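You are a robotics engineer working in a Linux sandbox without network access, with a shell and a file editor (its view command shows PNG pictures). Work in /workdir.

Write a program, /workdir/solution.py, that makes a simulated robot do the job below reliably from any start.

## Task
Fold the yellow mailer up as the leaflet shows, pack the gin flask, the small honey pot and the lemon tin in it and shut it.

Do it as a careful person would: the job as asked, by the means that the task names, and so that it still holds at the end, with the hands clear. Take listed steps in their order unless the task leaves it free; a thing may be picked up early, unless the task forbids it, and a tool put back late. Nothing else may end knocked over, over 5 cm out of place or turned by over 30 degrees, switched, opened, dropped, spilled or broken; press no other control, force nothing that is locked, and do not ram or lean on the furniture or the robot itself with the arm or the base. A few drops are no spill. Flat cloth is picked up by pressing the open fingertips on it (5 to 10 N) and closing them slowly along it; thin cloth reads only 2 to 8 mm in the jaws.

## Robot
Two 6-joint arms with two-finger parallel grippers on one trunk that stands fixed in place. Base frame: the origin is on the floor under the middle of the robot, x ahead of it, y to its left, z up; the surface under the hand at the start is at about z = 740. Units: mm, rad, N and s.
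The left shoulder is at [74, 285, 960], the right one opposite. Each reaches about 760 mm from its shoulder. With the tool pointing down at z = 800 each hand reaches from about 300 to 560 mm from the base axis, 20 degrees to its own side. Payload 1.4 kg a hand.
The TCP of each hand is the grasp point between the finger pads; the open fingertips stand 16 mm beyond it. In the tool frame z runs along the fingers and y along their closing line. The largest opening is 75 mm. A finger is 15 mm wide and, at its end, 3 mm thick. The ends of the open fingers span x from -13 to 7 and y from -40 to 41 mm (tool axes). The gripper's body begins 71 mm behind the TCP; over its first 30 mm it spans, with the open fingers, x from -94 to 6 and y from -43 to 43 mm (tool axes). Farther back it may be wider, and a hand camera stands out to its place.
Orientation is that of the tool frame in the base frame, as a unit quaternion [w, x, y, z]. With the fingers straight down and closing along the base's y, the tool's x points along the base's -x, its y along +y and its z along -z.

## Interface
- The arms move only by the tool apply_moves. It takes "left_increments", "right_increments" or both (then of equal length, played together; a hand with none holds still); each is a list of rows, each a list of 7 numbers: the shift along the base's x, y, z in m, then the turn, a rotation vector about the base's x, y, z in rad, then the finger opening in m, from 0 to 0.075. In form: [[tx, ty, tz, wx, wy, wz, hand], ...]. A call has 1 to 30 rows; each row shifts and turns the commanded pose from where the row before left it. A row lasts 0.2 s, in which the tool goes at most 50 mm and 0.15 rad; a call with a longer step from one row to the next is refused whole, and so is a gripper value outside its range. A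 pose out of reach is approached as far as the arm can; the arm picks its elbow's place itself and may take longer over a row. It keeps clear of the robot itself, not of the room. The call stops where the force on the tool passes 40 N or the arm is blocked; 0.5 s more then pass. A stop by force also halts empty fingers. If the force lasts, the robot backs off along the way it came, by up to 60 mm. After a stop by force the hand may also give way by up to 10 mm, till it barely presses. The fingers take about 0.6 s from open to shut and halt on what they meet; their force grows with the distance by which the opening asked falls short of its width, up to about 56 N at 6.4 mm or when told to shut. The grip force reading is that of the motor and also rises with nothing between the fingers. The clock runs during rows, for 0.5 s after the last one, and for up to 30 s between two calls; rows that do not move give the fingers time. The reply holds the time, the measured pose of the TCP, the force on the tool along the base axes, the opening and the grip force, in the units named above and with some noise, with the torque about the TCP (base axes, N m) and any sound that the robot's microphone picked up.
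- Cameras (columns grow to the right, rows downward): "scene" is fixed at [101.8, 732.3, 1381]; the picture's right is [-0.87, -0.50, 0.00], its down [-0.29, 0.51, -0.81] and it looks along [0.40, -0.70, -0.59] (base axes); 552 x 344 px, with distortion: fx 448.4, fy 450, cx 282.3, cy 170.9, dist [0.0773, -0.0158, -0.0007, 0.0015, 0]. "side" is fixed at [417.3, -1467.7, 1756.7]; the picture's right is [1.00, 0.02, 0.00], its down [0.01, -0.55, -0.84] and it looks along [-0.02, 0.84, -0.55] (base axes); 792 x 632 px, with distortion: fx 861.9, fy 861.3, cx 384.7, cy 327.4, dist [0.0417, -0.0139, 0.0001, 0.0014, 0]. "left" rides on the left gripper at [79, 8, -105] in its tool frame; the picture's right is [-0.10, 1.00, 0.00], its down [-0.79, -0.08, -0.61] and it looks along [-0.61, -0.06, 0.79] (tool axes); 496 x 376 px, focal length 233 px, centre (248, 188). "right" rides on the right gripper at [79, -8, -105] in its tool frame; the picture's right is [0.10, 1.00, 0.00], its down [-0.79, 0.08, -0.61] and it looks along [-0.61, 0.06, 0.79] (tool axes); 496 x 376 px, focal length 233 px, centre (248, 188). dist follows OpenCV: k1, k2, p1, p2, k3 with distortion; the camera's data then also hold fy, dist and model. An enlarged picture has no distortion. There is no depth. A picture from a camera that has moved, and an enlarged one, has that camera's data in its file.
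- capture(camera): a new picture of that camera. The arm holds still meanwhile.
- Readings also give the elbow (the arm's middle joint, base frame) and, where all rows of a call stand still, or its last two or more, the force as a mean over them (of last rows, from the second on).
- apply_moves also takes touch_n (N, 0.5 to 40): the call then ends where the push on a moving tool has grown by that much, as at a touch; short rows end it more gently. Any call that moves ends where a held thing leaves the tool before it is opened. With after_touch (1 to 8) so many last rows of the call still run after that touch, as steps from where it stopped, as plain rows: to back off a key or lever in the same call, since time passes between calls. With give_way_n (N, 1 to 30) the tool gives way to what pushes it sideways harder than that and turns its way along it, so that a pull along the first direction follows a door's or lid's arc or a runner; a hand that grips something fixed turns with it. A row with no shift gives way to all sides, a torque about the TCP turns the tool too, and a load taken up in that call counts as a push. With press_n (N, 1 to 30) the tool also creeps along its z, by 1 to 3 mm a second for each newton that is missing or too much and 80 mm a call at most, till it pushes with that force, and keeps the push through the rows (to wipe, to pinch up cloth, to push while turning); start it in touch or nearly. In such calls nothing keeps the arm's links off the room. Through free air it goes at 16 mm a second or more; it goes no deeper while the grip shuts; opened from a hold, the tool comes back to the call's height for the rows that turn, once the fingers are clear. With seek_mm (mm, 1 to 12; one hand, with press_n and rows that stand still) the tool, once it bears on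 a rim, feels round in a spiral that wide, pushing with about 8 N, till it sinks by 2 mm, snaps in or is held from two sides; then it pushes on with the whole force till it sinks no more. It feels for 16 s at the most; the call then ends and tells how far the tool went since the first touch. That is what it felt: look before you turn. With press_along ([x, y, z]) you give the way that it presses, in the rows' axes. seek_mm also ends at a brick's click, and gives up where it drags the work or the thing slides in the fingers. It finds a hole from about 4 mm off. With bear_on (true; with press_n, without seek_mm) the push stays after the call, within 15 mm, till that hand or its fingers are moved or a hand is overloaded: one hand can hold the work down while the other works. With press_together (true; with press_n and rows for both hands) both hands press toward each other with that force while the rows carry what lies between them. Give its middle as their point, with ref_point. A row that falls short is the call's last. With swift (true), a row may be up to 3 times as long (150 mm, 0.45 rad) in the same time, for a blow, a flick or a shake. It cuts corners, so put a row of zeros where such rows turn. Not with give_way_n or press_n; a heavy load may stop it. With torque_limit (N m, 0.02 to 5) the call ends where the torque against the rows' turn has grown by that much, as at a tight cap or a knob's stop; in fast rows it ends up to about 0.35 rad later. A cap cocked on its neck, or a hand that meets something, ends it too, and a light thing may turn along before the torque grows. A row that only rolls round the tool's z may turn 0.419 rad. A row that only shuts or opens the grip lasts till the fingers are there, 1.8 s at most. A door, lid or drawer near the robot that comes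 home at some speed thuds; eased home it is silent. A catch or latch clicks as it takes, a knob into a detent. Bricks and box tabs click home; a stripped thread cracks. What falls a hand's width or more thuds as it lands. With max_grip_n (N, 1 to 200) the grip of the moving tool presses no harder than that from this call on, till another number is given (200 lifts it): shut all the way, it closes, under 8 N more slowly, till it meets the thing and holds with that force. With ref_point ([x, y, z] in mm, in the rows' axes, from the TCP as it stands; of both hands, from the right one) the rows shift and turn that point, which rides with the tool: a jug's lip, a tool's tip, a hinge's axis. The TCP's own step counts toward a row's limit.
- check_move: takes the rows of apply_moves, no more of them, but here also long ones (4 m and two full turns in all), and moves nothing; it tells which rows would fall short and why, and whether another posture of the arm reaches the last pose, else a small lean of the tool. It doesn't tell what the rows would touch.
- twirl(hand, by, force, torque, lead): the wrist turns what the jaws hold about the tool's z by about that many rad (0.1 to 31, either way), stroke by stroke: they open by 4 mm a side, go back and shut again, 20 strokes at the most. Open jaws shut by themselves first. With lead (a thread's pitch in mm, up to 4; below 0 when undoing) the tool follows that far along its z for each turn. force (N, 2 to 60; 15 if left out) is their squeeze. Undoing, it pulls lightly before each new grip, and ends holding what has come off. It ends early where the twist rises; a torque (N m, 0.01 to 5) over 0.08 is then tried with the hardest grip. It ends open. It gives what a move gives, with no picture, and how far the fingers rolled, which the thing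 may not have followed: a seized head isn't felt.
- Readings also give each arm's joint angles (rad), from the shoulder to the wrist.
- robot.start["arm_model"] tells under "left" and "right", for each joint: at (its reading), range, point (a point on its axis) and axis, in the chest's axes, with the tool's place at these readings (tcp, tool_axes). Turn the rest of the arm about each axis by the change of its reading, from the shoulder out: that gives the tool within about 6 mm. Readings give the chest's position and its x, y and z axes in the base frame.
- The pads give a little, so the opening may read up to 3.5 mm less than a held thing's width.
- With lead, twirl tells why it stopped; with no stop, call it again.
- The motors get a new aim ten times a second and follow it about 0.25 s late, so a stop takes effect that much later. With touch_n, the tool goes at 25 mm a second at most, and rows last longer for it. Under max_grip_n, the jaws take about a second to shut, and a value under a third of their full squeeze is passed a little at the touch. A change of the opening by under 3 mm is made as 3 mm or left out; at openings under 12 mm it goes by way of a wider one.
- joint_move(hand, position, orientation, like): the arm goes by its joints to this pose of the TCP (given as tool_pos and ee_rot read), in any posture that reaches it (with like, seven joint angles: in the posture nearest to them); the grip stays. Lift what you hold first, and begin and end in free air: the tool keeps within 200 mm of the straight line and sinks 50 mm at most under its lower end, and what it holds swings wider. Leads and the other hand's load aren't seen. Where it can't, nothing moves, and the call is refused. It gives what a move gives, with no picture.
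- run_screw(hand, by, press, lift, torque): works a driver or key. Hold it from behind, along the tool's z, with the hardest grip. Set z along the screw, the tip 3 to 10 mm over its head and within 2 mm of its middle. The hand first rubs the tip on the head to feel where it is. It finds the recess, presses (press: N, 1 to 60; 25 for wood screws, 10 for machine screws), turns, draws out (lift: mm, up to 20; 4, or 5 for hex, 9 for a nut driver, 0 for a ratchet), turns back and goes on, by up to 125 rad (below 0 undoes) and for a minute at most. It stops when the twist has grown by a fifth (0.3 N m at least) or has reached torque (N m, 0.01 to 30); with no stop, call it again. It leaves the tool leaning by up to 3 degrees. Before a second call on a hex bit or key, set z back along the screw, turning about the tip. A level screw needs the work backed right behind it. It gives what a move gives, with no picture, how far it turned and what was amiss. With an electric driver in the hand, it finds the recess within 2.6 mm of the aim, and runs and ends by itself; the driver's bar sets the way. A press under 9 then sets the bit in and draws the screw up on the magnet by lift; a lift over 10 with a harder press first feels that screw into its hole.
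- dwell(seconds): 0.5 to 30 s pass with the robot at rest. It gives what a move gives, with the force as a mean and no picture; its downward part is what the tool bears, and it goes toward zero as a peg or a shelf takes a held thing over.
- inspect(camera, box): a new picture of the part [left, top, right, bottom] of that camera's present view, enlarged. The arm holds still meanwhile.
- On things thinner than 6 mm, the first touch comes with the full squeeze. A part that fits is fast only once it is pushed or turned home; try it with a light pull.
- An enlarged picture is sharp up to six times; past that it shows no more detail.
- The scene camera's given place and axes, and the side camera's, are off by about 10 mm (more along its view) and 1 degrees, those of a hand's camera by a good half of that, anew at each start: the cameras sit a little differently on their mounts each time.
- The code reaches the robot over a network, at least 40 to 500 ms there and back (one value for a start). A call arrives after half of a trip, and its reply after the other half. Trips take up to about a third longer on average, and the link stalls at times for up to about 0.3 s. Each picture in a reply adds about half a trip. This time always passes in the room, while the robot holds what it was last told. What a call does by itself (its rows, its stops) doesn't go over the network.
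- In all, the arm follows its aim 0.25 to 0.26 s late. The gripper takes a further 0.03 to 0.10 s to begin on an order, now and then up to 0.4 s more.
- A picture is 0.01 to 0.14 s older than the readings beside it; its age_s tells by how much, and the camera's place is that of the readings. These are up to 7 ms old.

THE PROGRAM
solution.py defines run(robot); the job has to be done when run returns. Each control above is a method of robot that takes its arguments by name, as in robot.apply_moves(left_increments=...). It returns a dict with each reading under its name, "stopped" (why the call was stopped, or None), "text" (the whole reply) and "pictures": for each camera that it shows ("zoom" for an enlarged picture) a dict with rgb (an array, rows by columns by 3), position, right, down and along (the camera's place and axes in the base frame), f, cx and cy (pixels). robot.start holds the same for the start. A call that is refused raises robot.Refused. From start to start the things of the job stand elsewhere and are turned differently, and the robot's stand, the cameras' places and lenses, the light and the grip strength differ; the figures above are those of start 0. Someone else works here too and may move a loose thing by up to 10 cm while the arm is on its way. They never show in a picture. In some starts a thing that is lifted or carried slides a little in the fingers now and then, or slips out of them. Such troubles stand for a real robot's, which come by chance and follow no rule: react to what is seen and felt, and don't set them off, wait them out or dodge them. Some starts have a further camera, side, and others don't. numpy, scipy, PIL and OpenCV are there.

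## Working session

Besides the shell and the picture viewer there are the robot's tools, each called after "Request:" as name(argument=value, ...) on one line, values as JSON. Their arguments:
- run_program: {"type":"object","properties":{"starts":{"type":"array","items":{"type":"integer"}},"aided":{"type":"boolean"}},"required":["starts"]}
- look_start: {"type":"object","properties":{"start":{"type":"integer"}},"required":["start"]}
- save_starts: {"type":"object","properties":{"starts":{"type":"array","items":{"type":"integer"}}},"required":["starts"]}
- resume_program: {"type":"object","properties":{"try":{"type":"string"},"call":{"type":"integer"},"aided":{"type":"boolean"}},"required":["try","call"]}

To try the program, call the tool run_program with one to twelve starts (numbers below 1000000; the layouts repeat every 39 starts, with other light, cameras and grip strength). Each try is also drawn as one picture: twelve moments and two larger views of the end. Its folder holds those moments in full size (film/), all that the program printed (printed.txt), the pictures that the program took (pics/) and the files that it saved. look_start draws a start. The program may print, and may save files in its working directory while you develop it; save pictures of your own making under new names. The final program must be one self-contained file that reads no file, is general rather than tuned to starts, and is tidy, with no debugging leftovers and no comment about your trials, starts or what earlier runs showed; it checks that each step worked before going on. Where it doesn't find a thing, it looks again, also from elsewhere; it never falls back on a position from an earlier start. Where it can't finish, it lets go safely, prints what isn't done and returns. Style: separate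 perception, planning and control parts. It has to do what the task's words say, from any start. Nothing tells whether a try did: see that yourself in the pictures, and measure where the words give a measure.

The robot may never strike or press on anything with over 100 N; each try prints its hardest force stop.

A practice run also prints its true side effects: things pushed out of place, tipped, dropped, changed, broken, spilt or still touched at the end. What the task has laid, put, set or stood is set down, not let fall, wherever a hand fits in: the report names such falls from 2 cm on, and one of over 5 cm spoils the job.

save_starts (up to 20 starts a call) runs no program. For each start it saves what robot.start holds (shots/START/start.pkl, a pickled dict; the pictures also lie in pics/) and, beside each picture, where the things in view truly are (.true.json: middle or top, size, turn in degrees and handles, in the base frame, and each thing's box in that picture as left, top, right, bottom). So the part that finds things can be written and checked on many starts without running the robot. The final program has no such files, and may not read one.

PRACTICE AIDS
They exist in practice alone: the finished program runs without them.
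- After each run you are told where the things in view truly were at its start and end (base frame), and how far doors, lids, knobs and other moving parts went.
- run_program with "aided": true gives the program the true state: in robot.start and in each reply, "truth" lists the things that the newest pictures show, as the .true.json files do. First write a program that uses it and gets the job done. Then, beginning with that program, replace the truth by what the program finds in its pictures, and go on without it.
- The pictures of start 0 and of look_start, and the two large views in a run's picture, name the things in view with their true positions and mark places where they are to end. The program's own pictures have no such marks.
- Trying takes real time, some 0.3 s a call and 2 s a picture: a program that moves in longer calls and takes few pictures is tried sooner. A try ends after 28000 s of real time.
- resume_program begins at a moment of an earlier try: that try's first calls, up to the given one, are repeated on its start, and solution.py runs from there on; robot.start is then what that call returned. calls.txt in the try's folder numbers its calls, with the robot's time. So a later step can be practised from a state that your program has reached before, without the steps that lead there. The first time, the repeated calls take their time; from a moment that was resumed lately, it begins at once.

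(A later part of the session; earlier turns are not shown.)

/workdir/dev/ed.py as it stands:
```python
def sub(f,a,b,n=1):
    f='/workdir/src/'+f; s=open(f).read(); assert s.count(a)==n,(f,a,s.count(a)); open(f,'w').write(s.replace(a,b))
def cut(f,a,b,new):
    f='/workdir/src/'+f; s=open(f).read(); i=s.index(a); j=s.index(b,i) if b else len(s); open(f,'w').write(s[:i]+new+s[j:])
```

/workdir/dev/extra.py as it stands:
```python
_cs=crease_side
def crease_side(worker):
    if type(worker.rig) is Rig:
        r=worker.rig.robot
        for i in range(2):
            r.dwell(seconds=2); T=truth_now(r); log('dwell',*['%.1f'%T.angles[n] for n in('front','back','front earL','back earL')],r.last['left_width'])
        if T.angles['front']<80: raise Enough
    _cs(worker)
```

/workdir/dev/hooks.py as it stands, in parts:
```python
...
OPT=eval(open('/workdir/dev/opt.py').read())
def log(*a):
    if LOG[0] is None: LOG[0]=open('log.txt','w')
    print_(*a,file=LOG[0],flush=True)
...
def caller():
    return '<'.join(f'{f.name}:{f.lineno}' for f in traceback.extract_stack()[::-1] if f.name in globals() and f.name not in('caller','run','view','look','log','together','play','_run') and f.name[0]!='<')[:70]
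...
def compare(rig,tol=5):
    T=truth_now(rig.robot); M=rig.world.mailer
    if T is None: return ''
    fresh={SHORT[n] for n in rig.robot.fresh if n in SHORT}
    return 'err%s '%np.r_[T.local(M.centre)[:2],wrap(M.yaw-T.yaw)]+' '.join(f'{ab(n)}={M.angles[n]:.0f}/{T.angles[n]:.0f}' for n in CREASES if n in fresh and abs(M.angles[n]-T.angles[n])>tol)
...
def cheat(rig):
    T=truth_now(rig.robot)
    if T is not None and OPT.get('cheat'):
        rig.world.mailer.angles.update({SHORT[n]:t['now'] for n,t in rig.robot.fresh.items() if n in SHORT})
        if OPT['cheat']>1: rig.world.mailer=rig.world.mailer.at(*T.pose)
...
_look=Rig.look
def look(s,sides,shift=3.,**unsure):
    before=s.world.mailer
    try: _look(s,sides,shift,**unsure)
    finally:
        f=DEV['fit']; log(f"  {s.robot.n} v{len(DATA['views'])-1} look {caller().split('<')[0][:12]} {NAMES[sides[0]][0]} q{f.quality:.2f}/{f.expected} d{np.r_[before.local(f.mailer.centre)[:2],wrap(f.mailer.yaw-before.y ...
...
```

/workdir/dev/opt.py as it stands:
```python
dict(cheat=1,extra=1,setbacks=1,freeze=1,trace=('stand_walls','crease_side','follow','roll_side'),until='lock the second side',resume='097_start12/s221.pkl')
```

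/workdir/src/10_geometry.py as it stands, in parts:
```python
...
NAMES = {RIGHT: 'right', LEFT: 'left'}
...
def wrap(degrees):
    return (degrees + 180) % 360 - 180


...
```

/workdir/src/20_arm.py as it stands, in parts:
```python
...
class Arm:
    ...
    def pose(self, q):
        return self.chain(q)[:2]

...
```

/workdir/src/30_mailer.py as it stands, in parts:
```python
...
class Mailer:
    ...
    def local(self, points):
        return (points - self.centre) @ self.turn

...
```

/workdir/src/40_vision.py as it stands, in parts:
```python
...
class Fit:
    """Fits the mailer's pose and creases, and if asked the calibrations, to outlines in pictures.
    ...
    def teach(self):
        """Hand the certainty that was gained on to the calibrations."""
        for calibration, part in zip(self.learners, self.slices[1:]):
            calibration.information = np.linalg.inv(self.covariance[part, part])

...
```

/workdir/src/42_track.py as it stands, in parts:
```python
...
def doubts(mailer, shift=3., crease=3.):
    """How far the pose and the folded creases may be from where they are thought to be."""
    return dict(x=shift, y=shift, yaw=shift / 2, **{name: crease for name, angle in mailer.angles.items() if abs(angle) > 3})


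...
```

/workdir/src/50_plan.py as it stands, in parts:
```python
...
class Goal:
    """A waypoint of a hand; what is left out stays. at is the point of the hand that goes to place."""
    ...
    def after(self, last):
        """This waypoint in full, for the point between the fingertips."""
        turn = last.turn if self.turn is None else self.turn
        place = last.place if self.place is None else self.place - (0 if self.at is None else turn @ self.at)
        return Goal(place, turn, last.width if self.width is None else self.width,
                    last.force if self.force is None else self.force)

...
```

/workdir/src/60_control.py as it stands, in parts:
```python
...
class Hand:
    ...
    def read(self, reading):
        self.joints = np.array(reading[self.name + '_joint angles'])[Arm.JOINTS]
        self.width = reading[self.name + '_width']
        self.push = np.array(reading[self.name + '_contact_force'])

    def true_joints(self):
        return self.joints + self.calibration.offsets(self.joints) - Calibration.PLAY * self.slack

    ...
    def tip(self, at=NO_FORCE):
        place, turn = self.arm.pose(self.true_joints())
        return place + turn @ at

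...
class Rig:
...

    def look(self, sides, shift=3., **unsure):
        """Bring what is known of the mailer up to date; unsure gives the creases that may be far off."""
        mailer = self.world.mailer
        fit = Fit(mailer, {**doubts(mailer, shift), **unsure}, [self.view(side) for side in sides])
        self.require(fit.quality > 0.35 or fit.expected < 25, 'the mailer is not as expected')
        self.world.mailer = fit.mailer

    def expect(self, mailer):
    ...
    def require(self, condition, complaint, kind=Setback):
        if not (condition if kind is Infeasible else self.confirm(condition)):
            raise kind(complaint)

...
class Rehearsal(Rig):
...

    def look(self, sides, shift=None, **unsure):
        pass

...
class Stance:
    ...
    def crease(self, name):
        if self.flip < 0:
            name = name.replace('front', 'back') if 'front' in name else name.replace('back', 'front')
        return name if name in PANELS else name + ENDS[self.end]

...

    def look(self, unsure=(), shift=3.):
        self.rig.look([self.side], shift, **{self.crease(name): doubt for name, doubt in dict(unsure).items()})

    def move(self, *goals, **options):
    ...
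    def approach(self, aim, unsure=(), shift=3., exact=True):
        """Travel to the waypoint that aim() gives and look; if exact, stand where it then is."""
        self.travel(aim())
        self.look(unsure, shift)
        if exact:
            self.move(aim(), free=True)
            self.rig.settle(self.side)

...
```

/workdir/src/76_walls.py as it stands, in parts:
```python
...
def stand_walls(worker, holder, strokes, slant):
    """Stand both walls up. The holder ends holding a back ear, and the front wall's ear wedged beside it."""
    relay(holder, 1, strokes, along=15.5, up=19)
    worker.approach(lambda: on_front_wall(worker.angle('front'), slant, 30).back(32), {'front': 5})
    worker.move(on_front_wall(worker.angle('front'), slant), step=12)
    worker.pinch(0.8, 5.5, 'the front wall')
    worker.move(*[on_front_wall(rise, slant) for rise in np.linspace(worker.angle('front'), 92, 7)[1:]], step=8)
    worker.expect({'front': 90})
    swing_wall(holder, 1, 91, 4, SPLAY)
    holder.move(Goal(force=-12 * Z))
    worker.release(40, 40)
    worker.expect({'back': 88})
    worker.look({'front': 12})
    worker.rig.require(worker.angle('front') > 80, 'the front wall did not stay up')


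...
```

```bash
cd /workdir; cat dev/ops.py | wc -c; grep -n "^def \|^class " dev/ops.py | tr '\n' ';' | cut -c1-3000; echo; sed -n '/^class Calibration/,/^class View/p' src/40_vision.py; sed -n '/^class Fit/,$p' src/40_vision.py
```

```text
24913
3:class Side:;12:def hold(m,x=45,y=10,w=70,F=20):;14:def park(m): m.go(W(F=(0,0,0))); m.go([m.up(100),W(m.B(190,-10,130),m.R(0,15,0))]);15:def scoop(m,x,y,pitch,w=36,F=6):;20:def polar(m,x0,y,t,r,at,off=0,fr=0,ft=0,**kw):;23:def ear(m,name,y,pitch):;29:def flap(m,pitch=0):;33:def onear(m,wall,th,s,t,x=90):;36:def grab(m,wall,th,pitch,s=26,t=24,tag=''):;42:def drop(m,d=55): m.go(W(w=28,F=(0,0,0)),hold=2); m.go(away(m.e,m.h,d));43:def stroke(m,wall,deg,F=0,to=None):;50:def carry(m,c,yaw):;55:def chamfer(wall,th,t):;57:def span(m,a,b,x,pitch=0,dz=0,**kw):;61:def wallgrip(m,f,d=0,x=55,**kw): s=m.s; return onpanel(m.e,'front',{'front':f},(s*(x+.42*d),-96-.9*d),(-s*.42,.9),(s,0),**kw);62:def TR(m,pitch,roll): return rv(m.e.V(0,1,0)*np.radians(m.s*roll))@m.R(0,pitch,0);63:def onin(al,be,ga,r,off=1.5):;65:def tipat(m,P,pitch,roll,w,inner=False,y=-4,**kw):;68:def strad(m,O,I,pitch,**kw):;70:def pass_a(m,pitch=35):;78:def pass_b(m,pitch=35):;89:def seat(m):;98:def holdwall(m,pitch=35):;100:def nudge(m,wall,pitch=35):;103:def turn(m,c,yaw):;106:def put(m,p,yaw,z,to,w,grip):;112:def wing(m,w=56):;122:def tuck(m,beta=70):;132:def holdfront(m,pitch=45,y=-30):;135:def letgo(m):;137:def onwing(m,a,lid,d=0,p=62,**kw):;140:def pinchwing(m):;143:def tuck2(m,beta=70):;153:def both(e,fn,**kw): e.path(right=fn(Side(e,1)),left=fn(Side(e,-1)),**kw);154:def twistwings(e):;159:def drag(e,pitch=45):;169:def sandwich(m,a,lid,p=60,r=34,l=64,w=None,back=4,**kw):;173:def overfold(e,top=54):;187:def squeeze(m):;195:def bendlid(e,top=54):;204:def ontuck(m,lid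,ph,r=30,off=1.5,pitch=55,**kw):;207:def leave(m,lid):;210:def shut(e,top=68):;230:def trim(e,to=83):;237:def tuck3(m,beta=70,a=83):;249:def astride(m,lid,ph,rt=36,rl=72,pitch=25,x=10,gt=0,gl=0,flat=None,**kw):;254:def close(m):;268:def presstop(m,F=18,pitch=58):;271:def close2(m):;284:def backstop(m,x=20,roll=48,F=8):;288:def close3(m,x=-15):;301:def presslid(m,x=0):;

class Calibration:
    """How an arm truly stands against its readings.

    The values are six joint offsets, the sag of four joints under the arm's weight, the shift
    in y and z and the two tilts of the arm's foot, and the shift and turn of the camera's seat.
    """
    USUAL = vec(*[0] * 6, 0.0009, 0.0013, 0.007, 0.013, 0, 0, 0, -0.015, *[0] * 6)
    SPREAD = vec(*[0.04] * 6, 0.0004, 0.0006, 0.0015, 0.003, 2.5, 1, 0.006, 0.005, 5, 5, 5, *[0.008] * 3)
    PLAY = vec(2.5, 0.9, 0.1, 0.2, 0.8, 0.4) / 1000

    def __init__(self, arm):
        self.arm = arm
        self.value = self.USUAL.copy()
        self.information = np.diag(self.SPREAD ** -2)

    def shapes(self, q):
        """The joint offsets that each value but the seat's amounts to in this posture."""
        place, turn, points, directions = self.arm.chain(q)
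        weights = ((12, place - turn @ vec(44, 0, 120), 5), (8, points[..., 4, :], 4),
                   (8, points[..., 3, :], 3), (10, points[..., 2, :], 2))
        torque = sum(-weight / 1000 * np.cross(directions, where[..., None, :] - points)[..., 2] * (np.arange(6) < borne)
                     for weight, where, borne in weights)
        plain = np.broadcast_to(np.eye(6), (*torque.shape, 6))
        joints = np.concatenate([np.cross(directions, self.arm.foot - points) / 200, directions], -1)
        foot = np.diag(vec(1 / 200, 1 / 200, 1 / 200, 1, 1, 1))[:, 1:5]
        foot = np.linalg.solve(joints @ np.swapaxes(joints, -1, -2) + 1e-5 * plain, joints @ foot)
        return np.concatenate([plain, (plain * torque[..., None])[..., 1:5], foot], -1)

    def offsets(self, q):
        return self.shapes(q) @ self.value[:-6]

    def seat(self):
        """The camera's place and axes in the hand's frame."""
        place, turn = self.arm.camera
        return place + self.value[-6:-3], rotation_of(self.value[-3:]) @ turn


def sample(image, pixels, outside=0):
    pixels = np.atleast_2d(pixels).astype('f4')
    flat = pixels.reshape(-1, pixels.shape[-2], 2)
    values = cv2.remap(image, flat[..., 0], flat[..., 1], cv2.INTER_LINEAR, borderValue=outside)
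    return values.reshape(*pixels.shape[:-1], *image.shape[2:])


def fill(mask, pixels):
    cv2.fillPoly(mask, [np.round(np.clip(pixels, -3e4, 3e4) * 8).astype('i4')], 1, cv2.LINE_8, 3)


class View:
class Fit:
    """Fits the mailer's pose and creases, and if asked the calibrations, to outlines in pictures.

    doubt gives for 'x', 'y', 'yaw' and any crease how far it may be off; the rest stays as it is.
    """
    WOBBLE = vec(0.5, 0.5, 0.5, 0.0016, 0.0016, 0.0016)
    SHRINK = (1, 0.8, 0.6, 0.45, 0.3, 0.2, 0.12, 0.06, 0.03, 0, 0)

    def __init__(self, mailer, doubt, views, learn=False, wobble=1., first=0):
        self.mailer, self.views, self.names = copy.deepcopy(mailer), views, list(doubt)
        self.kinds = [False] * (mailer is not None) + [True] * learn
        self.learners = list({view.calibration: 0 for view in views}) if learn else []
        priors = [np.diag(vec(*doubt.values()) ** -2)] + [c.information for c in self.learners]
        priors += [np.diag((wobble * self.WOBBLE) ** -2)] * len(views)
        ends = np.cumsum([len(prior) for prior in priors])
        self.slices = [slice(end - len(prior), end) for end, prior in zip(ends, priors)]
        self.prior = np.zeros((ends[-1], ends[-1]))
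        for part, prior in zip(self.slices, priors):
            self.prior[part, part] = prior
        self.change = np.zeros(ends[-1])
        for part, view in zip(self.slices[-len(views):], views):
            self.change[part] = view.nudge
        self.covariance = self.vague = np.linalg.inv(self.prior)
        self.found = self.expected = 0
        for shrink in self.SHRINK[first:]:
            self.improve(shrink)
        self.doubt = dict(zip(self.names, np.sqrt(np.diag(self.covariance))))
        self.quality = self.found / max(self.expected, 20)

    def teach(self):
        """Hand the certainty that was gained on to the calibrations."""
        for calibration, part in zip(self.learners, self.slices[1:]):
            calibration.information = np.linalg.inv(self.covariance[part, part])

    def card_edges(self, view, frames):
        """The mailer's outer outline in a view, and how it moves with each unknown."""
        number, flat, tangents, outward = OUTLINE
        turns, origins = (np.array([frame[k] for frame in frames.values()])[number] for k in (0, 1))
        points, tangents, outward = (np.einsum('nij,nj->ni', turns, v) for v in (flat, tangents, outward))
        points += origins
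        points += CARD / 2 * turns[..., 2] * np.sign(((view.place - points) * turns[..., 2]).sum(1))[:, None]
        pixels, normals, gradients = view.edge_frames(points, tangents, outward)
        covered = view.silhouette(self.mailer.outlines()).astype('f4')
        margin = 2.5 + CARD * view.focal / np.maximum(view.depth(points), 30)[:, None] * vec(0.7, 1.5)
        clear = sample(covered, pixels[:, None] + margin[..., None] * normals[:, None]).max(1) < 0.3
        keep = clear & (view.depth(points) > 30) & (sample(view.seen, pixels) > 0.9)
        points, gradients, number = points[keep], gradients[keep], number[keep]
        jacobian = np.zeros((len(points), len(self.change)))
        for column, name in enumerate(self.names):
            if name in ('x', 'y'):
                jacobian[:, column] = gradients[:, POSE.index(name)]
                continue
            if name == 'yaw':
                pivot, axis, moved = self.mailer.centre, Z, 1
            else:
                (turn, origin), (_, point, axis, _) = frames[name], PANELS[name]
                pivot, axis = origin + turn @ point, turn @ axis
                moved = np.array([name in lineage(panel) for panel in PANELS])[number]
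            jacobian[:, column] = np.radians(np.cross(points - pivot, gradients) @ axis) * moved
        camera = -np.hstack([gradients, np.cross(points - view.place, gradients)])
        jacobian[:, self.slices[self.views.index(view) - len(self.views)]] = camera
        if self.learners:
            jacobian[:, self.slices[1 + self.learners.index(view.calibration)]] = camera @ view.twists
        return pixels[keep], normals[keep], jacobian, 0.35 + 0.45 * norm(gradients)

    def finger_edges(self, view):
        """The outline of the view's own fingers, which moves only with the camera's seat."""
        points, tangents, outward = (v @ view.hand.T for v in finger_samples(view.width))
        points = view.place + (points + view.tip + view.nudge[:3] - view.place) @ rotation_of(view.nudge[3:]).T
        pixels, normals, gradients = view.edge_frames(points, tangents, outward)
        jacobian = np.zeros((len(points), len(self.change)))
        end = self.slices[1 + self.learners.index(view.calibration)].stop
        jacobian[:, end - 6:end] = -np.hstack([gradients, np.cross(points - view.place, gradients)]) @ view.twists[:, -6:]
        return pixels, normals, jacobian, np.full(len(points), 0.9)

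    def improve(self, shrink):
        frames, rows = self.mailer and self.mailer.frames(), []
        self.found = self.expected = 0
        for view in self.views:
            for finger in self.kinds:
                pixels, normals, jacobian, noise = self.finger_edges(view) if finger else self.card_edges(view, frames)
                if not len(pixels):
                    continue
                spread = np.sqrt(((jacobian @ self.vague) * jacobian).sum(1))
                reach = np.minimum(2.2 * spread, 45) * shrink + 2 + 2 * noise
                offsets = view.steps(pixels, normals, reach, finger)
                good = np.isfinite(offsets)
                rows.append((jacobian[good], offsets[good], np.maximum(noise, reach / 4)[good]))
                if not finger:
                    self.found += (np.abs(offsets[good]) < 1 + 2 * noise[good]).sum()
                    self.expected += len(pixels)
        if not rows:
            return
        jacobian, offsets, noise = (np.concatenate(part) for part in zip(*rows))
        step = np.zeros(len(self.change))
        for softness in (4, 2, 1.5, 1.5):
            weights = 1 / (1 + ((offsets - jacobian @ step) / (softness * noise)) ** 2) / (3 * noise ** 2)
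            self.covariance = np.linalg.inv(jacobian.T @ (jacobian * weights[:, None]) + self.prior)
            step = self.covariance @ (jacobian.T @ (weights * offsets) - self.prior @ self.change)
        self.apply(step)

    def apply(self, step):
        self.change += step
        for name, amount in zip(self.names, step):
            if name in POSE:
                setattr(self.mailer, name, getattr(self.mailer, name) + amount)
            else:
                self.mailer.angles[name] += amount
        for calibration, part in zip(self.learners, self.slices[1:]):
            calibration.value = calibration.value + step[part]
        for view, part in zip(self.views, self.slices[-len(self.views):]):
            view.nudge = view.nudge + step[part]
            view.aim()


def scores(points, weights, poses, views, blur):
    """For each pose (x, y, yaw) of some points: how well their weights match the yellow in the views."""
    turns = about(Z, poses[:, 2])[:, :2, :2]
    flat = np.einsum('hij,pj->hpi', turns, points[:, :2]) + poses[:, None, :2]
    placed = np.dstack([flat, np.broadcast_to(points[:, 2], flat.shape[:2])]).astype('f4')
    return sum(sample(cv2.GaussianBlur(view.evidence, (0, 0), blur), view.project(placed)) @ weights for view in views)


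def best_pose(points, weights, views, middle, span):
    """The pose within middle +- span at which the points match the views best, and its score."""
    random = np.random.default_rng(0)
    count = int(np.clip(np.prod(span / (9, 9, 5)), 150, 5000))
    poses = middle + span * random.uniform(-1, 1, (count, 3))
    spacing = 2 * span / count ** (1 / 3)
    for blur, kept in ((7, 30), (5, 20), (3, 10), (2, 6), (1, 3), (1, 1)):
        score = scores(points, weights, poses, views, blur)
        order = np.argsort(-score)[:kept]
        best, spacing = poses[order], spacing * 0.55
        poses = np.vstack([best, (best + spacing * random.normal(size=(max(count // 5, 90) // kept, kept, 3))).reshape(-1, 3)])
    return best[0], score[order[0]]


def search_mailer(mailer, views, span):
    """Where, within so many mm and degrees of its last pose, the mailer covers the most yellow."""
    points = mailer.at(0, 0, 0).grid()
    pose, score = best_pose(points, np.full(len(points), 1 / len(points)), views, mailer.pose, vec(*span))
    return mailer.at(*pose), score


def register(view, mailer):
    """Shift one view's camera until it sees the flat blank where it is; tells how well that went."""
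    view.nudge = np.zeros(6)
    view.aim()
    seen, _ = search_mailer(mailer, [view], (55, 55, 10))
    turn = about(Z, mailer.yaw - seen.yaw)
    view.nudge = np.r_[mailer.centre + turn @ (view.place - seen.centre) - view.place, vector_of(turn)]
    view.aim()
    fit = Fit(mailer, {}, [view], wobble=24)
    return fit.quality if fit.found > 50 else 0


def calibrate(mailer, views):
    """Calibrate both arms on the flat blank; gives the blank's pose, or None if too few views fit it."""
    Fit(None, {}, views[:4], learn=True)
    for view in views:
        view.aim()
        view.mask()
    good = [view for view in views if register(view, mailer) > 0.55]
    for strict in (False, True):
        if min(sum(view.calibration.arm is arm for view in good) for arm in ARMS.values()) < 4:
            return None
        fit = Fit(mailer, dict(x=30, y=30, yaw=5), good, learn=True, first=7)
        mailer = fit.mailer
        if not strict:
            good = [view for view in good if norm(view.nudge / Fit.WOBBLE) < 8]
    fit.teach()
    for view in views:
        view.nudge *= view in good
        view.aim()
    return mailer
```

```bash
cd /workdir; cat dev/hooks.py; cat dev/wrap.py; cat dev/lib.py
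```

```text
exec(open('/workdir/dev/truth.py').read())
LOG=[None]; DATA={'views':[],'moves':[],'fits':[]}; DEV={'tf':None}
OPT=eval(open('/workdir/dev/opt.py').read())
def log(*a):
    if LOG[0] is None: LOG[0]=open('log.txt','w')
    print_(*a,file=LOG[0],flush=True)
import builtins; print_=builtins.print
def print(*a): log('PRINT',*a)
class Spy:
    def __init__(s,r): s.r=r; s.start=r.start; s.Refused=r.Refused; s.last=r.start; s.n=0; s.truth={}; s.fresh={}; s.note(r.start)
    def note(s,r): s.fresh={t['name']:t for t in r.get('truth',[])}; s.truth.update(s.fresh)
    def __getattr__(s,k):
        def f(**kw):
            s.n+=1; r=getattr(s.r,k)(**kw); s.last=r; s.note(r)
            if r.get('stopped') or 'short by' in r['text']: log(s.n,'STOP',r['stopped'],[l for l in r['text'].split('\n') if 'short by' in l][:1],caller())
            for l in r['text'].split('\n'):
                if l.startswith('heard'): log(s.n,l)
            return r
        return f
def caller():
    return '<'.join(f'{f.name}:{f.lineno}' for f in traceback.extract_stack()[::-1] if f.name in globals() and f.name not in('caller','run','view','look','log','together','play','_run') and f.name[0]!='<')[:70]
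def ab(n): return {'front ear':'fe','back ear':'be','outer':'o','top':'t','inner':'i','wing':'w'}.get(n[:-1],n[:-1])+n[-1]
def truth_now(spy):
    T=spy.truth
    if 'yellow mailer' not in T or DEV['tf'] is None: return None
    M=true_mailer(T); F=spy.fresh; num=0j
    for n,t in F.items():
        if n in SHORT and PANELS[SHORT[n]][0]=='base': num+=complex(t['pivot'][0]-M.x,t['pivot'][1]-M.y)*complex(*PANELS[SHORT[n]][1][:2]).conjugate()
    if abs(num): M.yaw+=0.5*wrap(np.degrees(np.angle(num))-M.yaw)
    p=DEV['tf'](M.centre); return M.at(p[0],p[1],M.yaw+DEV['dy'])
def compare(rig,tol=5):
    T=truth_now(rig.robot); M=rig.world.mailer
    if T is None: return ''
    fresh={SHORT[n] for n in rig.robot.fresh if n in SHORT}
    return 'err%s '%np.r_[T.local(M.centre)[:2],wrap(M.yaw-T.yaw)]+' '.join(f'{ab(n)}={M.angles[n]:.0f}/{T.angles[n]:.0f}' for n in CREASES if n in fresh and abs(M.angles[n]-T.angles[n])>tol)
def state(rig,names=None):
    T=truth_now(rig.robot)
    if T is None: T=rig.world.mailer
    return ' '.join(f'{ab(n)}={a:.0f}' for n,a in T.angles.items() if (abs(a)>2.5 if names is None else ab(n) in names))
def cheat(rig):
    T=truth_now(rig.robot)
    if T is not None and OPT.get('cheat'):
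        rig.world.mailer.angles.update({SHORT[n]:t['now'] for n,t in rig.robot.fresh.items() if n in SHORT})
        if OPT['cheat']>1: rig.world.mailer=rig.world.mailer.at(*T.pose)
_view=Rig.view
def view(s,side,picture=None):
    picture=picture or s.robot.capture(camera=NAMES[side])['pictures'][NAMES[side]]
    v=_view(s,side,picture); T=truth_now(s.robot); M=s.world.mailer
    pic={k:(cv2.imencode('.png',a)[1] if k=='rgb' else a) for k,a in picture.items()}
    DATA['views'].append(dict(side=side,pic=pic,width=v.width,slack=s.hands[side].slack.copy(),other=v.other_arm,T=T and (*T.pose,T.angles),M=M and (*M.pose,dict(M.angles)),
        things={n:(t.x,t.y,t.yaw,t.floor) for n,t in s.world.things.items()},tt={n:(*DEV['tf'](s.robot.truth[t]['centre']),s.robot.truth[t]['yaw']+90+DEV['dy'],s.robot.truth[t].get('tilt')) for n,t in TN.items() if T and t in s.robot.truth},
        cal=s.hands[side].calibration.value.copy(),n=s.robot.n,who=caller())); return v
Rig.view=view
_Fit=Fit.__init__
def fit_init(s,*a,**k): _Fit(s,*a,**k); DEV['fit']=s
Fit.__init__=fit_init
_look=Rig.look
def look(s,sides,shift=3.,**unsure):
    before=s.world.mailer
    try: _look(s,sides,shift,**unsure)
    finally:
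        f=DEV['fit']; log(f"  {s.robot.n} v{len(DATA['views'])-1} look {caller().split('<')[0][:12]} {NAMES[sides[0]][0]} q{f.quality:.2f}/{f.expected} d{np.r_[before.local(f.mailer.centre)[:2],wrap(f.mailer.yaw-before.yaw)]}",compare(s)); cheat(s)
Rig.look=look
_play=Rig.play
def play(s,plans,goals,hold,free,options):
    _play(s,plans,goals,hold,free,options); st=[f for f in traceback.extract_stack()[::-1] if f.name in globals() and f.name not in('play','together')]
    if any(f.name==OPT.get('stop') for f in st): raise Enough
    if st[0].name in OPT.get('trace',()) and not free:
        M=s.world.mailer; T=truth_now(s.robot) or M; old=DEV.setdefault('ang',{}); ch={n:a for n,a in T.angles.items() if abs(a-old.get(n,0))>=1.5}; old.update(ch)
        box=np.r_[M.local(T.centre)[:2],wrap(T.yaw-M.yaw)]; mv=norm(box-old.get('box',0))>2
        if mv: old['box']=box
        I=lambda v:','.join('%.0f'%a for a in v)
        log('  .',s.robot.n,st[0].name[:8],*[f"{NAMES[k][0]} {I(M.local(s.hands[k].tip()))} lag {I((s.hands[k].goal.place-s.hands[k].tip())@M.turn)} w{s.hands[k].width:.1f}" for k in plans],'box '+I(box) if mv else '',*[f'{ab(n)}={a:.0f}' for n,a in ch.items()])
        if OPT.get('shot')==s.robot.n: pass
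Rig.play=play
_calibrate=calibrate
def calibrate(m,views):
    m=_calibrate(m,views); spy=DEV['spy']
    if m and 'yellow mailer' in spy.truth:
        T=true_mailer(spy.truth,True); DEV['frame']=(m.centre,T.centre,m.yaw-T.yaw); frame()
    return m
def frame():
    a,b,dy=DEV['frame']; DEV['dy']=dy; DEV['tf']=lambda p:a+about(Z,dy)@(vec(*p)-b)
def describe(k): return k.func.__name__+' '+' '.join(f'{a[0]}={np.round(b[-1]) if a=="poses" else np.round([b.x,b.y]) if a=="target" else np.round(b) if isinstance(b,(tuple,float)) else b}' for a,b in k.keywords.items())
def save(rig):
    w=rig.world; d=dict(mailer=(*w.mailer.pose,w.mailer.angles),things=[vars(t) for t in w.things.values()],fixtures=[vars(b) for b in w.fixtures],counter=w.counter,done=w.done,frame=DEV.get('frame'),truth=rig.robot.truth,
        hands={s:({k:v for k,v in vars(h).items() if k not in('arm','calibration','goal')},vars(h.goal),h.calibration.value) for s,h in rig.hands.items()},base=DEV.get('base',0))
    pickle.dump(d,open(f's{rig.robot.n}.pkl','wb')); DATA['world']=d
def restore(rig,f):
    d=pickle.load(open(f,'rb')); rig.world=World(Mailer(*d['mailer']),{t['name']:Thing(**t) for t in d['things']},[Block(**b) for b in d['fixtures']],d['counter'],d['done'])
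    for s,(a,g,c) in d['hands'].items(): h=rig.hands[s]; vars(h).update(a); h.goal=Goal(**g); h.calibration.value=c
    rig.robot.truth={**d['truth'],**rig.robot.truth}
    if d['frame']: DEV['frame']=d['frame']; frame()
class Enough(BaseException): pass
_plan=plan
def plan(rig,work):
    save(rig); t=time.process_time()
    if work.name==OPT.get('until') or DEV.get('setbacks',0)>=OPT.get('setbacks',99): raise Enough
    k=_plan(rig,work); log(f'{rig.robot.n} DO',describe(k),'%.1fs'%(time.process_time()-t)); return k
_survey=survey
def survey(rig):
    if OPT.get('resume'): restore(rig,'/workdir/runs/'+OPT['resume']); rig.robot.n=int(OPT['resume'].split('/s')[1][:-4])
    else:
        _survey(rig); w=rig.world; log(rig.robot.n,'SURVEY',w.mailer.pose,vec(*w.counter),[(b.centre-b.turn@b.half)[:2] for b in w.fixtures[1:]],things(rig))
def things(rig):
    T=rig.robot.truth
    return ' '.join(f"{n}:{t.foot[:2].round()}"+(f"e{norm((t.foot-DEV['tf'](T[TN[n]]['centre']))[:2]):.0f}" if DEV['tf'] and TN[n] in T else '') for n,t in rig.world.things.items())
_take_stock=take_stock
def take_stock(rig):
    _take_stock(rig); f=DEV['fit']; log(f" {rig.robot.n} v{len(DATA['views'])-1} STOCK q{f.quality:.2f}",rig.world.mailer.pose.round(),compare(rig),'|',state(rig)); cheat(rig)
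_let_go=let_go
def let_go(rig):
    DEV['setbacks']=DEV.get('setbacks',0)+1; log('   at',[f'{f.name}:{f.lineno}' for f in traceback.extract_tb(sys.exc_info()[2])][1:5],state(rig))
    if DEV['setbacks']>=OPT.get('setbacks',99) and OPT.get('freeze'): raise Enough
    _let_go(rig)
if OPT.get("extra"): exec(open("/workdir/dev/extra.py").read())
_run=run
def run(robot):
    t=time.process_time(); spy=DEV['spy']=Spy(robot)
    try: _run(spy)
    except Enough: pass
    except Exception: log(traceback.format_exc()[-1500:])
    log('END calls',spy.n,'cpu %.0f'%(time.process_time()-t),'clock',spy.last.get('clock')); pickle.dump(DATA,open('data.pkl','wb'))


# ---- development wrapper (not part of the final program) ----
import pickle, time, traceback, os, sys
np.set_printoptions(precision=1, suppress=True, linewidth=220)
exec(open('/workdir/dev/hooks.py').read())
import glob,pickle,json,time,sys
exec(''.join(open(f).read() for f in sorted(glob.glob('/workdir/src/*.py'))))
np.set_printoptions(precision=1,suppress=True,linewidth=220)
def start(k): return pickle.load(open(f'/workdir/shots/{k%39}/start.pkl','rb'))
def truths(k):
    T={}
    for f in glob.glob(f'/workdir/shots/{k%39}/pics/*.true.json'): T.update({t['name']:t for t in json.load(open(f))['things']})
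    return T
class Fake:
    """perfect robot without pictures"""
    class Refused(Exception): pass
    def __init__(s,k): s.start=start(k); s.r=dict(s.start); s.rows=0
    def apply_moves(s,**kw):
        for side,h in NAMES.items():
            if h+'_increments' in kw:
                A=ARMS[side]; p,R=A.pose(np.array(s.r[h+'_joint angles'])[A.JOINTS]); p=p-16*R[:,2]
                for r in kw[h+'_increments']: p=p+1000*np.array(r[:3]); R=rotation_of(np.array(r[3:6]))@R; s.rows+=1
                s.r[h+'_joint angles']=np.insert(A.solve(p+16*R[:,2],R)[0],2,0); s.r[h+'_width']=r[6]*1000
        return s.r
    def capture(s,camera): return s.start
exec(open('/workdir/dev/truth.py').read())
def load(run):
    D=pickle.load(open(glob.glob(f'/workdir/runs/{run}/data.pkl')[0],'rb')); C={s:Calibration(ARMS[s]) for s in NAMES}
    for v in D['views']:
        if 'slack' not in v:
            q=View(v['pic'],C[v['side']],0,75,v['other']).q; m=min((m for m in D['moves'] if m[0]==NAMES[v['side']]),key=lambda m:norm(m[2]-q)); v['slack']=m[3]*(norm(m[2]-q)<.02)
    return D,C,[View(v['pic'],C[v['side']],v['slack'],v['width'],v['other']) for v in D['views']]
def calibrated(k):
    D,C,V=load(f'094_start{k}'); m,c,n=pickle.load(open('/workdir/dev/cal094.pkl','rb'))[k]; M=Mailer(*m); T=true_mailer(D['views'][-1]['truth'],True)
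    for s in C: C[s].value=c[s]
    for v,a in zip(V,n): v.nudge=a; v.aim(); v.mask()
    return D,V,M,(lambda p:M.centre+about(Z,M.yaw-T.yaw)@(vec(*p)-T.centre)),M.yaw-T.yaw
def views_of(run):
    D=pickle.load(open(glob.glob(f'/workdir/runs/{run}*/data.pkl')[0],'rb')); V=[]
    for d in D['views']:
        c=Calibration(ARMS[d['side']]); c.value=d['cal']; v=View({**d['pic'],'rgb':cv2.imdecode(d['pic']['rgb'],1)},c,d['slack'],d['width'],d['other'])
        v.T=d['T'] and Mailer(*d['T']); v.M=d['M'] and Mailer(*d['M']); v.d=d; V.append(v)
    return V
```

```bash
cd /workdir; ls -d runs/09[7-9]* runs/10*; sed -n '/^class View/,/^def finger_samples\|^class Fit/p' src/40_vision.py | head -90; cat dev/truth.py; cat runs/097_start12/log.txt | cut -c1-170 | head -60
```

```text
runs/097_start12
runs/098_start12
runs/099_start12
runs/100_start12
runs/101_start12
runs/102_start12
runs/103_start12
class View:
    """A hand camera's picture, with where it was taken and which of its pixels show the robot."""

    def __init__(self, picture, calibration, slack, width, other_arm):
        self.calibration, self.width = calibration, width
        self.focal, self.middle = picture['f'], vec(picture['cx'], picture['cy']) - 0.5
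        place, mount = calibration.arm.camera
        turn = axes(picture['along'], np.asarray(picture['right'])) @ mount.T
        self.q = calibration.arm.solve(picture['position'] - turn @ place, turn)[0] - calibration.PLAY * slack
        self.nudge = np.zeros(6)
        self.aim()
        self.rgb = cv2.GaussianBlur(picture['rgb'].astype('f4'), (0, 0), 0.7)
        red, green, blue = self.rgb.transpose(2, 0, 1)
        self.light = (red + green) / 2
        self.tint = np.minimum(red, 1.15 * green) - blue
        self.yellow = self.tint / (np.maximum(red, green) + 12)
        self.other_arm = other_arm
        self.mask()

    def aim(self):
        """Work out the camera's true pose, and how it moves with each calibration value."""
        calibration = self.calibration
        shapes = calibration.shapes(self.q)
        self.tip, self.hand, points, directions = calibration.arm.chain(self.q + shapes @ calibration.value[:-6])
        place, turn = calibration.seat()
        self.place = self.tip + self.hand @ place + self.nudge[:3]
        self.turn = rotation_of(self.nudge[3:]) @ self.hand @ turn
        joints = np.hstack([np.cross(directions, self.place - points), directions]).T
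        self.twists = np.hstack([joints @ shapes, np.kron(np.eye(2), self.hand)])

    def mask(self):
        """Mark the pixels in which the robot's own hands and arms hide the scene."""
        blind = np.zeros(self.light.shape, 'u1')
        half = self.width / 2
        fingers = [[(7, s * half, 1), (-8, s * half, 1), (7, s * (half + 3), 1), (7, s * (half + 28), -78),
                    (-64, s * half, -76), (-95, s * half, -88), (-95, s * (half + 28), -88)] for s in (1, -1)]
        body = [(x, s * max(half + 28, 58), z) for s in (1, -1) for x, z in ((8, -75), (-95, -88), (8, -125), (-95, -125))]
        for part in fingers + [body]:
            pixels = self.project(self.tip + np.array(part) @ self.hand.T)
            fill(blind, cv2.convexHull(pixels.astype('f4'))[:, 0])
        if self.place[0] < TRUNK.half[0] + 10:
            blind |= self.silhouette([TRUNK.corners()[[1, 3, 7, 5]]])
        centres, radii = self.other_arm
        for pixel, depth, radius in zip(self.project(centres), self.depth(centres), radii):
            if depth > 0.7 * radius and norm(pixel - self.middle) < 900:
                slant = 1 + (norm(pixel - self.middle) / self.focal) ** 2 / 2
                cv2.circle(blind, pixel.astype(int).tolist(), int(self.focal * (radius + 7) / depth * slant), 1, -1)
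        self.seen = 1 - cv2.dilate(blind, np.ones((7, 7), 'u1')).astype('f4')
        self.evidence = np.clip((self.yellow - 0.3) * 8, -1, 1) * self.seen

    def cover(self, blocks):
        """The pixels that these blocks cover."""
        faces = ([0, 1, 3, 2], [0, 1, 5, 4], [2, 3, 7, 6], [0, 2, 6, 4], [1, 3, 7, 5])
        return self.silhouette([block.corners()[face] for block in blocks if block.name != 'wall' for face in faces])

    def discount(self, blocks):
        """Yellow that lies on these blocks tells nothing about the mailer."""
        self.evidence = np.where(self.cover(blocks), np.minimum(self.evidence, 0), self.evidence)

    def depth(self, points):
        return (points - self.place) @ self.turn[:, 2]

    def project(self, points):
        local = (points - self.place) @ self.turn
        return self.middle + self.focal * local[..., :2] / np.maximum(local[..., 2:], 1)

    def lift(self, pixels, height):
        """The points at this height that these pixels show."""
        flat = (np.asarray(pixels, float) - self.middle) / self.focal
        rays = flat @ self.turn[:, :2].T + self.turn[:, 2]
        return self.place + rays * (height - self.place[2]) / np.minimum(rays[..., 2:], -0.05)

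    def silhouette(self, polygons):
        """The pixels that these polygons cover."""
        mask = np.zeros(self.light.shape, 'u1')
        for polygon in polygons:
            depth = self.depth(polygon) - 12
            if depth.min() < 0:
                kept = []
                for a, b, da, db in zip(polygon, np.roll(polygon, -1, 0), depth, np.roll(depth, -1)):
                    kept += [a] * int(da >= 0) + ([a + (b - a) * da / (da - db)] if da * db < 0 else [])
                polygon = np.array(kept)
            if len(polygon) > 2:
                fill(mask, self.project(polygon))
        return mask

    def edge_frames(self, points, tangents, outward):
        """Pixels of edge points, their outward normals, and pixels moved along these per mm in space."""
        pixels = self.project(points)
        normals = unit((self.project(points + 0.1 * tangents) - pixels)[:, ::-1] * [1, -1])
LONG={'front':'front wall','back':'back wall','lid':'lid','tuck':'tuck flap'}
for _s,_k in ENDS.items():
    _n=NAMES[_s]; LONG.update({'front ear'+_k:_n+' front ear','back ear'+_k:_n+' back ear','outer'+_k:_n+' outer wall','top'+_k:_n+' wall top','inner'+_k:_n+' inner wall','wing'+_k:_n+' lid wing'})
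SHORT={'yellow mailer '+v:k for k,v in LONG.items()}
TN={'flask':'gin flask','pot':'small honey pot','tin':'lemon tin'}
def true_mailer(T,flat=False):
    m=T['yellow mailer']; M=Mailer(*m['centre'][:2],m['yaw']); M.angles.update({SHORT[n]:t['now'] for n,t in T.items() if n in SHORT})
    if flat:
        a=np.array([complex(*PANELS[SHORT[n]][1][:2]) for n in T if n in SHORT and 'ear' not in n and 'wing' not in n]+[0]); b=np.array([complex(*t['pivot'][:2]) for n,t in T.items() if n in SHORT and 'ear' not in n and 'wing' not in n]+[complex(M.x,M.y)])
        r=((b-b.mean())*(a-a.mean()).conj()).sum(); r/=abs(r); c=b.mean()-r*a.mean(); return M.at(c.real,c.imag,np.degrees(np.angle(r)))
    return M
def draw(v,M,k=1.5,blocks=(),col=(0,0,255)):
    im=cv2.resize((255*(v.rgb[:,:,::-1]/255)**.8).astype('u1'),None,fx=k,fy=k,interpolation=cv2.INTER_CUBIC)
    L=lambda P,c:v.depth(P).min()>10 and cv2.polylines(im,[(((v.project(P)+.5)*k-.5)*16).astype('i4')],True,c,1,cv2.LINE_AA,4)
    for P in (M.outlines() if M else []): L(P,col)
    for b in blocks:
        c=b.corners()
        for f in([0,1,3,2],[4,5,7,6],[0,1,5,4],[2,3,7,6]): L(c[f],(255,0,0))
    cv2.drawContours(im,cv2.findContours(cv2.resize((v.seen<.5).astype('u1'),None,fx=k,fy=k),cv2.RETR_LIST,cv2.CHAIN_APPROX_NONE)[0],-1,(0,200,0),1); return im
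def sheet(ims,n=3,f='/workdir/v/a.png'):
    L=list(ims)+[0*ims[0]]*(-len(ims)%n); cv2.imwrite(f,np.vstack([np.hstack(L[i:i+n]) for i in range(0,len(L),n)]))
def marks(fit,v,k=1.5):
    im=draw(v,None,k); px,n,J,noise=fit.card_edges(v,fit.mailer.frames())
    if len(px):
        o=v.steps(px,n,2+2*noise)
        for p,a in zip(px,o): cv2.circle(im,tuple(((p+.5)*k-.5).round().astype(int)),1,(0,0,255) if not abs(a)<2 else (255,0,0),-1)
    return im
0 DO crease_flap s=1 p=0 0.1s
  2 v0 look press_base:1 l q0.91/202 d[ 1.2  0.9 -0. ] err[ 1.  -0.5 -0.4] 
    . 4 scoop:1803 r [204.   0.  34.] lag[ 0.4  0.8 -0.4] w36.0 box [-1.  0.  0.] oR=0 tR=-0 iR=-0 oL=0 tL=-0 iL=-0
  5 v1 look scoop:1803 r q0.84/43 d[-1.4  1.9  0.7] err[-0.4  1.4  0.5] 
    . 6 scoop:1806 r [201.   0.  11.] lag[-1.7  0.6  0. ] w36.0 box [ 0. -1. -0.] oR=0 tR=-0 iR=-0 oL=0 tL=-0 iL=-0
    . 7 scoop:1809 r [195.   0.   3.] lag[ 2.7 -2.7 -4.1] w36.4 box [ 0. -1. -0.] oR=0 tR=-0 iR=-0 oL=0 tL=-0 iL=-0
    . 9 scoop:1815 r [149.   0.  60.] lag[-16.6  -1.4   4. ] w36.4 box [ 0. -1. -0.] oR=-0 tR=39 iR=18 oL=0 tL=-0 iL=-0
 15 v3 STOCK q0.98 [407.   2. -90.] err[-0.7 -1.5 -0. ]  | feR=95 beR=89 tR=15 iR=3 feL=95 beL=95
15 DO crease_flap s=-1 p=0 0.0s
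  17 v4 look press_base:1 r q0.92/197 d[-1.6  2.2 -0.1] err[-2.2  0.6 -0.1] 
    . 19 scoop:1803 l [-204.    0.   34.] lag[ 0.7 -0.3  0.3] w36.0 box [ 2. -1.  0.] oR=0 tR=15 iR=3 oL=0 tL=-0 iL=-0
  20 v5 look scoop:1803 l q0.94/86 d[ 1.9  0.5 -0.1] err[-0.4  1.2 -0.2] 
    . 21 scoop:1806 l [-201.    0.   11.] lag[ 0.7 -0.4 -0.3] w36.0 box [ 0. -1.  0.] oR=0 tR=15 iR=3 oL=0 tL=-0 iL=-0
    . 22 scoop:1809 l [-195.    0.    3.] lag[-4.5  0.4 -2.1] w36.4 box [ 0. -1.  0.] oR=0 tR=15 iR=3 oL=0 tL=-0 iL=-0
    . 24 scoop:1815 l [-149.    0.   60.] lag[15.5  1.3  6.3] w36.3 box [ 0. -1.  0.] oR=0 tR=15 iR=3 oL=-0 tL=41 iL=16
 30 v7 STOCK q0.97 [408.   2. -90.] err[-0.3 -0.9 -0.3]  | feR=95 beR=89 tR=15 iR=3 feL=95 beL=95 tL=15
30 DO crease_front_wall s=-1 s=[(-20, 46), (-14, 94)] 0.1s
  33 v8 look pinch_ear:18 r q0.95/211 d[-0.3  1.5  0. ] err[-0.5  0.6 -0.3] 
  42 v9 look pinch_ear:18 l q0.96/23 d[-3.1 -1.3  0.6] err[ 0.3 -0.5  0.2] feR=95/89
 57 v11 STOCK q0.97 [408.   5. -89.] err[-0.  -0.3  0. ]  | front=45 feR=89 beR=89 tR=15 iR=3 feL=90 beL=95 tL=15
END calls 57 cpu 3 clock None
```

```bash
cd /workdir; cat > /tmp/e.py <<'E'
exec(open('/workdir/dev/ed.py').read())
sub('60_control.py','''    def look(self, sides, shift=3., **unsure):
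        """Bring what is known of the mailer up to date; unsure gives the creases that may be far off."""
        mailer = self.world.mailer
        fit = Fit(mailer, {**doubts(mailer, shift), **unsure}, [self.view(side) for side in sides])
        self.require(fit.quality > 0.35 or fit.expected < 25, 'the mailer is not as expected')
        self.world.mailer = fit.mailer
''','''    def look(self, side, unsure, shift=3., free=False):
        """Bring what is known of the mailer up to date; unsure gives the creases that may be far off.

        A free hand that sees the mailer well refines its calibration too.
        """
        mailer, hand, view = self.world.mailer, self.hands[side], self.view(side)
        doubt = {**doubts(mailer, shift), **unsure}
        fit = Fit(mailer, doubt, [view])
        self.require(fit.quality > 0.35 or fit.expected < 25, 'the mailer is not as expected')
        if free and fit.quality > 0.7 and fit.found > 40:
            before = hand.true_joints()
            fit = Fit(mailer, doubt, [view], learn=True)
            fit.teach()
            hand.q = hand.q + hand.true_joints() - before
            hand.goal = Goal(*hand.arm.pose(hand.q)).after(hand.goal)
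        self.world.mailer = fit.mailer
''')
sub('60_control.py','''    def look(self, sides, shift=None, **unsure):
        pass''','''    def look(self, side, unsure, shift=None, free=None):
        pass''')
sub('60_control.py','''    def look(self, unsure=(), shift=3.):
        self.rig.look([self.side], shift, **{self.crease(name): doubt for name, doubt in dict(unsure).items()})
''','''    def look(self, unsure=(), shift=3., free=False):
        self.rig.look(self.side, {self.crease(name): doubt for name, doubt in dict(unsure).items()}, shift, free)
''')
sub('60_control.py','''        self.look(unsure, shift)
        if exact''','''        self.look(unsure, shift, free=True)
        if exact''')
sub('40_vision.py','0.0004, 0.0006, 0.0015, 0.003, 2.5, 1, 0.006','0.0006, 0.001, 0.002, 0.004, 2.5, 1.5, 0.006')
sub('76_walls.py','along=15.5','along=17.5')
E
python3 /tmp/e.py; grep -n "\.look(" src/*.py
python3 - <<'E'
s=open('/workdir/dev/hooks.py').read()
a=s.index('def look(s,sides'); b=s.index('Rig.look=look')
s=s[:a]+'''def look(s,side,unsure,shift=3.,free=False):
    before=s.world.mailer; tip=s.hands[side].tip()
    try: _look(s,side,unsure,shift,free)
    finally:
        f=DEV['fit']; log(f"  {s.robot.n} v{len(DATA['views'])-1} look {caller().split('<')[0].split(':')[0][:10]} {NAMES[side][0]} q{f.quality:.2f}/{f.expected} d{np.r_[before.local(f.mailer.centre)[:2],wrap(f.mailer.yaw-before.yaw)]} tip{(s.hands[side].tip()-tip)@before.turn}",compare(s)) if OPT.get('looks',1) or f.quality<.6 else 0; cheat(s)
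'''+s[b:]
s=s.replace("h.calibration.value) for s,h","(h.calibration.value,h.calibration.information)) for s,h").replace("h.calibration.value=c\n","h.calibration.value,h.calibration.information=c\n")
open('/workdir/dev/hooks.py','w').write(s)
E
echo "dict(cheat=1,setbacks=1,freeze=1,trace=('scoop','crease_side','follow','roll_side'),until='lock the second side')" > dev/opt.py; ./build.sh; cat last.sh; cat dev/sim.py
```

```text
src/60_control.py:343:        self.rig.look(self.side, {self.crease(name): doubt for name, doubt in dict(unsure).items()}, shift, free)
src/60_control.py:354:        self.look(unsure, shift, free=True)
src/74_flat.py:84:        stance.look(shift=8)
src/76_walls.py:59:    worker.look({'front': 12})
#!/bin/bash
cat $(ls -d /workdir/runs/*|tail -1)/log.txt
# offline planning check: the whole job on perfect rehearsal rigs
exec(open('/workdir/dev/lib.py').read())
import traceback
class Dry(Rehearsal):
    def __init__(s,rig): s.world,s.hands,s.heard,s.trace=rig.world,rig.hands,'',[]; s.rows=0
    route=Rig.route
    def travel(s,*a): Rig.travel(s,*a)
    def play(s,plans,*a): Rehearsal.play(s,plans,*a); s.rows+=len(list(plans.values())[0][0])+a[1]+3
def describe(k): return k.func.__name__+' '+' '.join(f'{a[0]}={np.round(b[-1]) if a=="poses" else np.round([b.x,b.y]) if a=="target" else b}' for a,b in k.keywords.items())
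def layout(k):
    W=pickle.load(open('/workdir/dev/worlds.pkl','rb'))[k]; T=truths(k); m=T['yellow mailer']
    w=World(Mailer(*m['centre'][:2],m['yaw']),{n:Thing(n,*T[t]['centre'][:2],T[t]['yaw']+90) for n,t in TN.items()},counter=W[0])
    w.fixtures=[Block('wall',vec(w.counter[1]+100,0,TABLE),vec(100,1000,600)),leaflet_block(*W[1])]; return w
def dry(k,verbose=True):
    r=Rig(Fake(k)); r.world=layout(k); r=Dry(r); out=[]; t0=time.time()
    for s in NAMES: r.hands[s].goal=resting(s); r.hands[s].q=ARMS[s].solve(resting(s).place,resting(s).turn)[0]
    for i in range(45):
        for s in NAMES: step_back(r,s)
        w=next_work(r.world)
        if not w: break
        t=time.time()
        try: sk=plan(r,w); out.append(describe(sk)+' %.1fs'%(time.time()-t)); sk(r)
        except Setback as e: out.append('FAIL '+w.name+' '+str(e)+str([(f.name,f.lineno) for f in traceback.extract_tb(e.__traceback__)][1:])); break
    print(k,'rows',r.rows,'cpu %.0f'%(time.time()-t0),'n',len(out),'slides',sum('slide' in o for o in out),'parks',sum('park' in o for o in out),r.world.mailer.pose,out[-1] if 'FAIL' in out[-1] else '')
    if verbose: print('\n'.join('   '+o for o in out))
    return r
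if __name__=='__main__':
    for k in map(int,sys.argv[2:]): dry(k,sys.argv[1]=='v')
```

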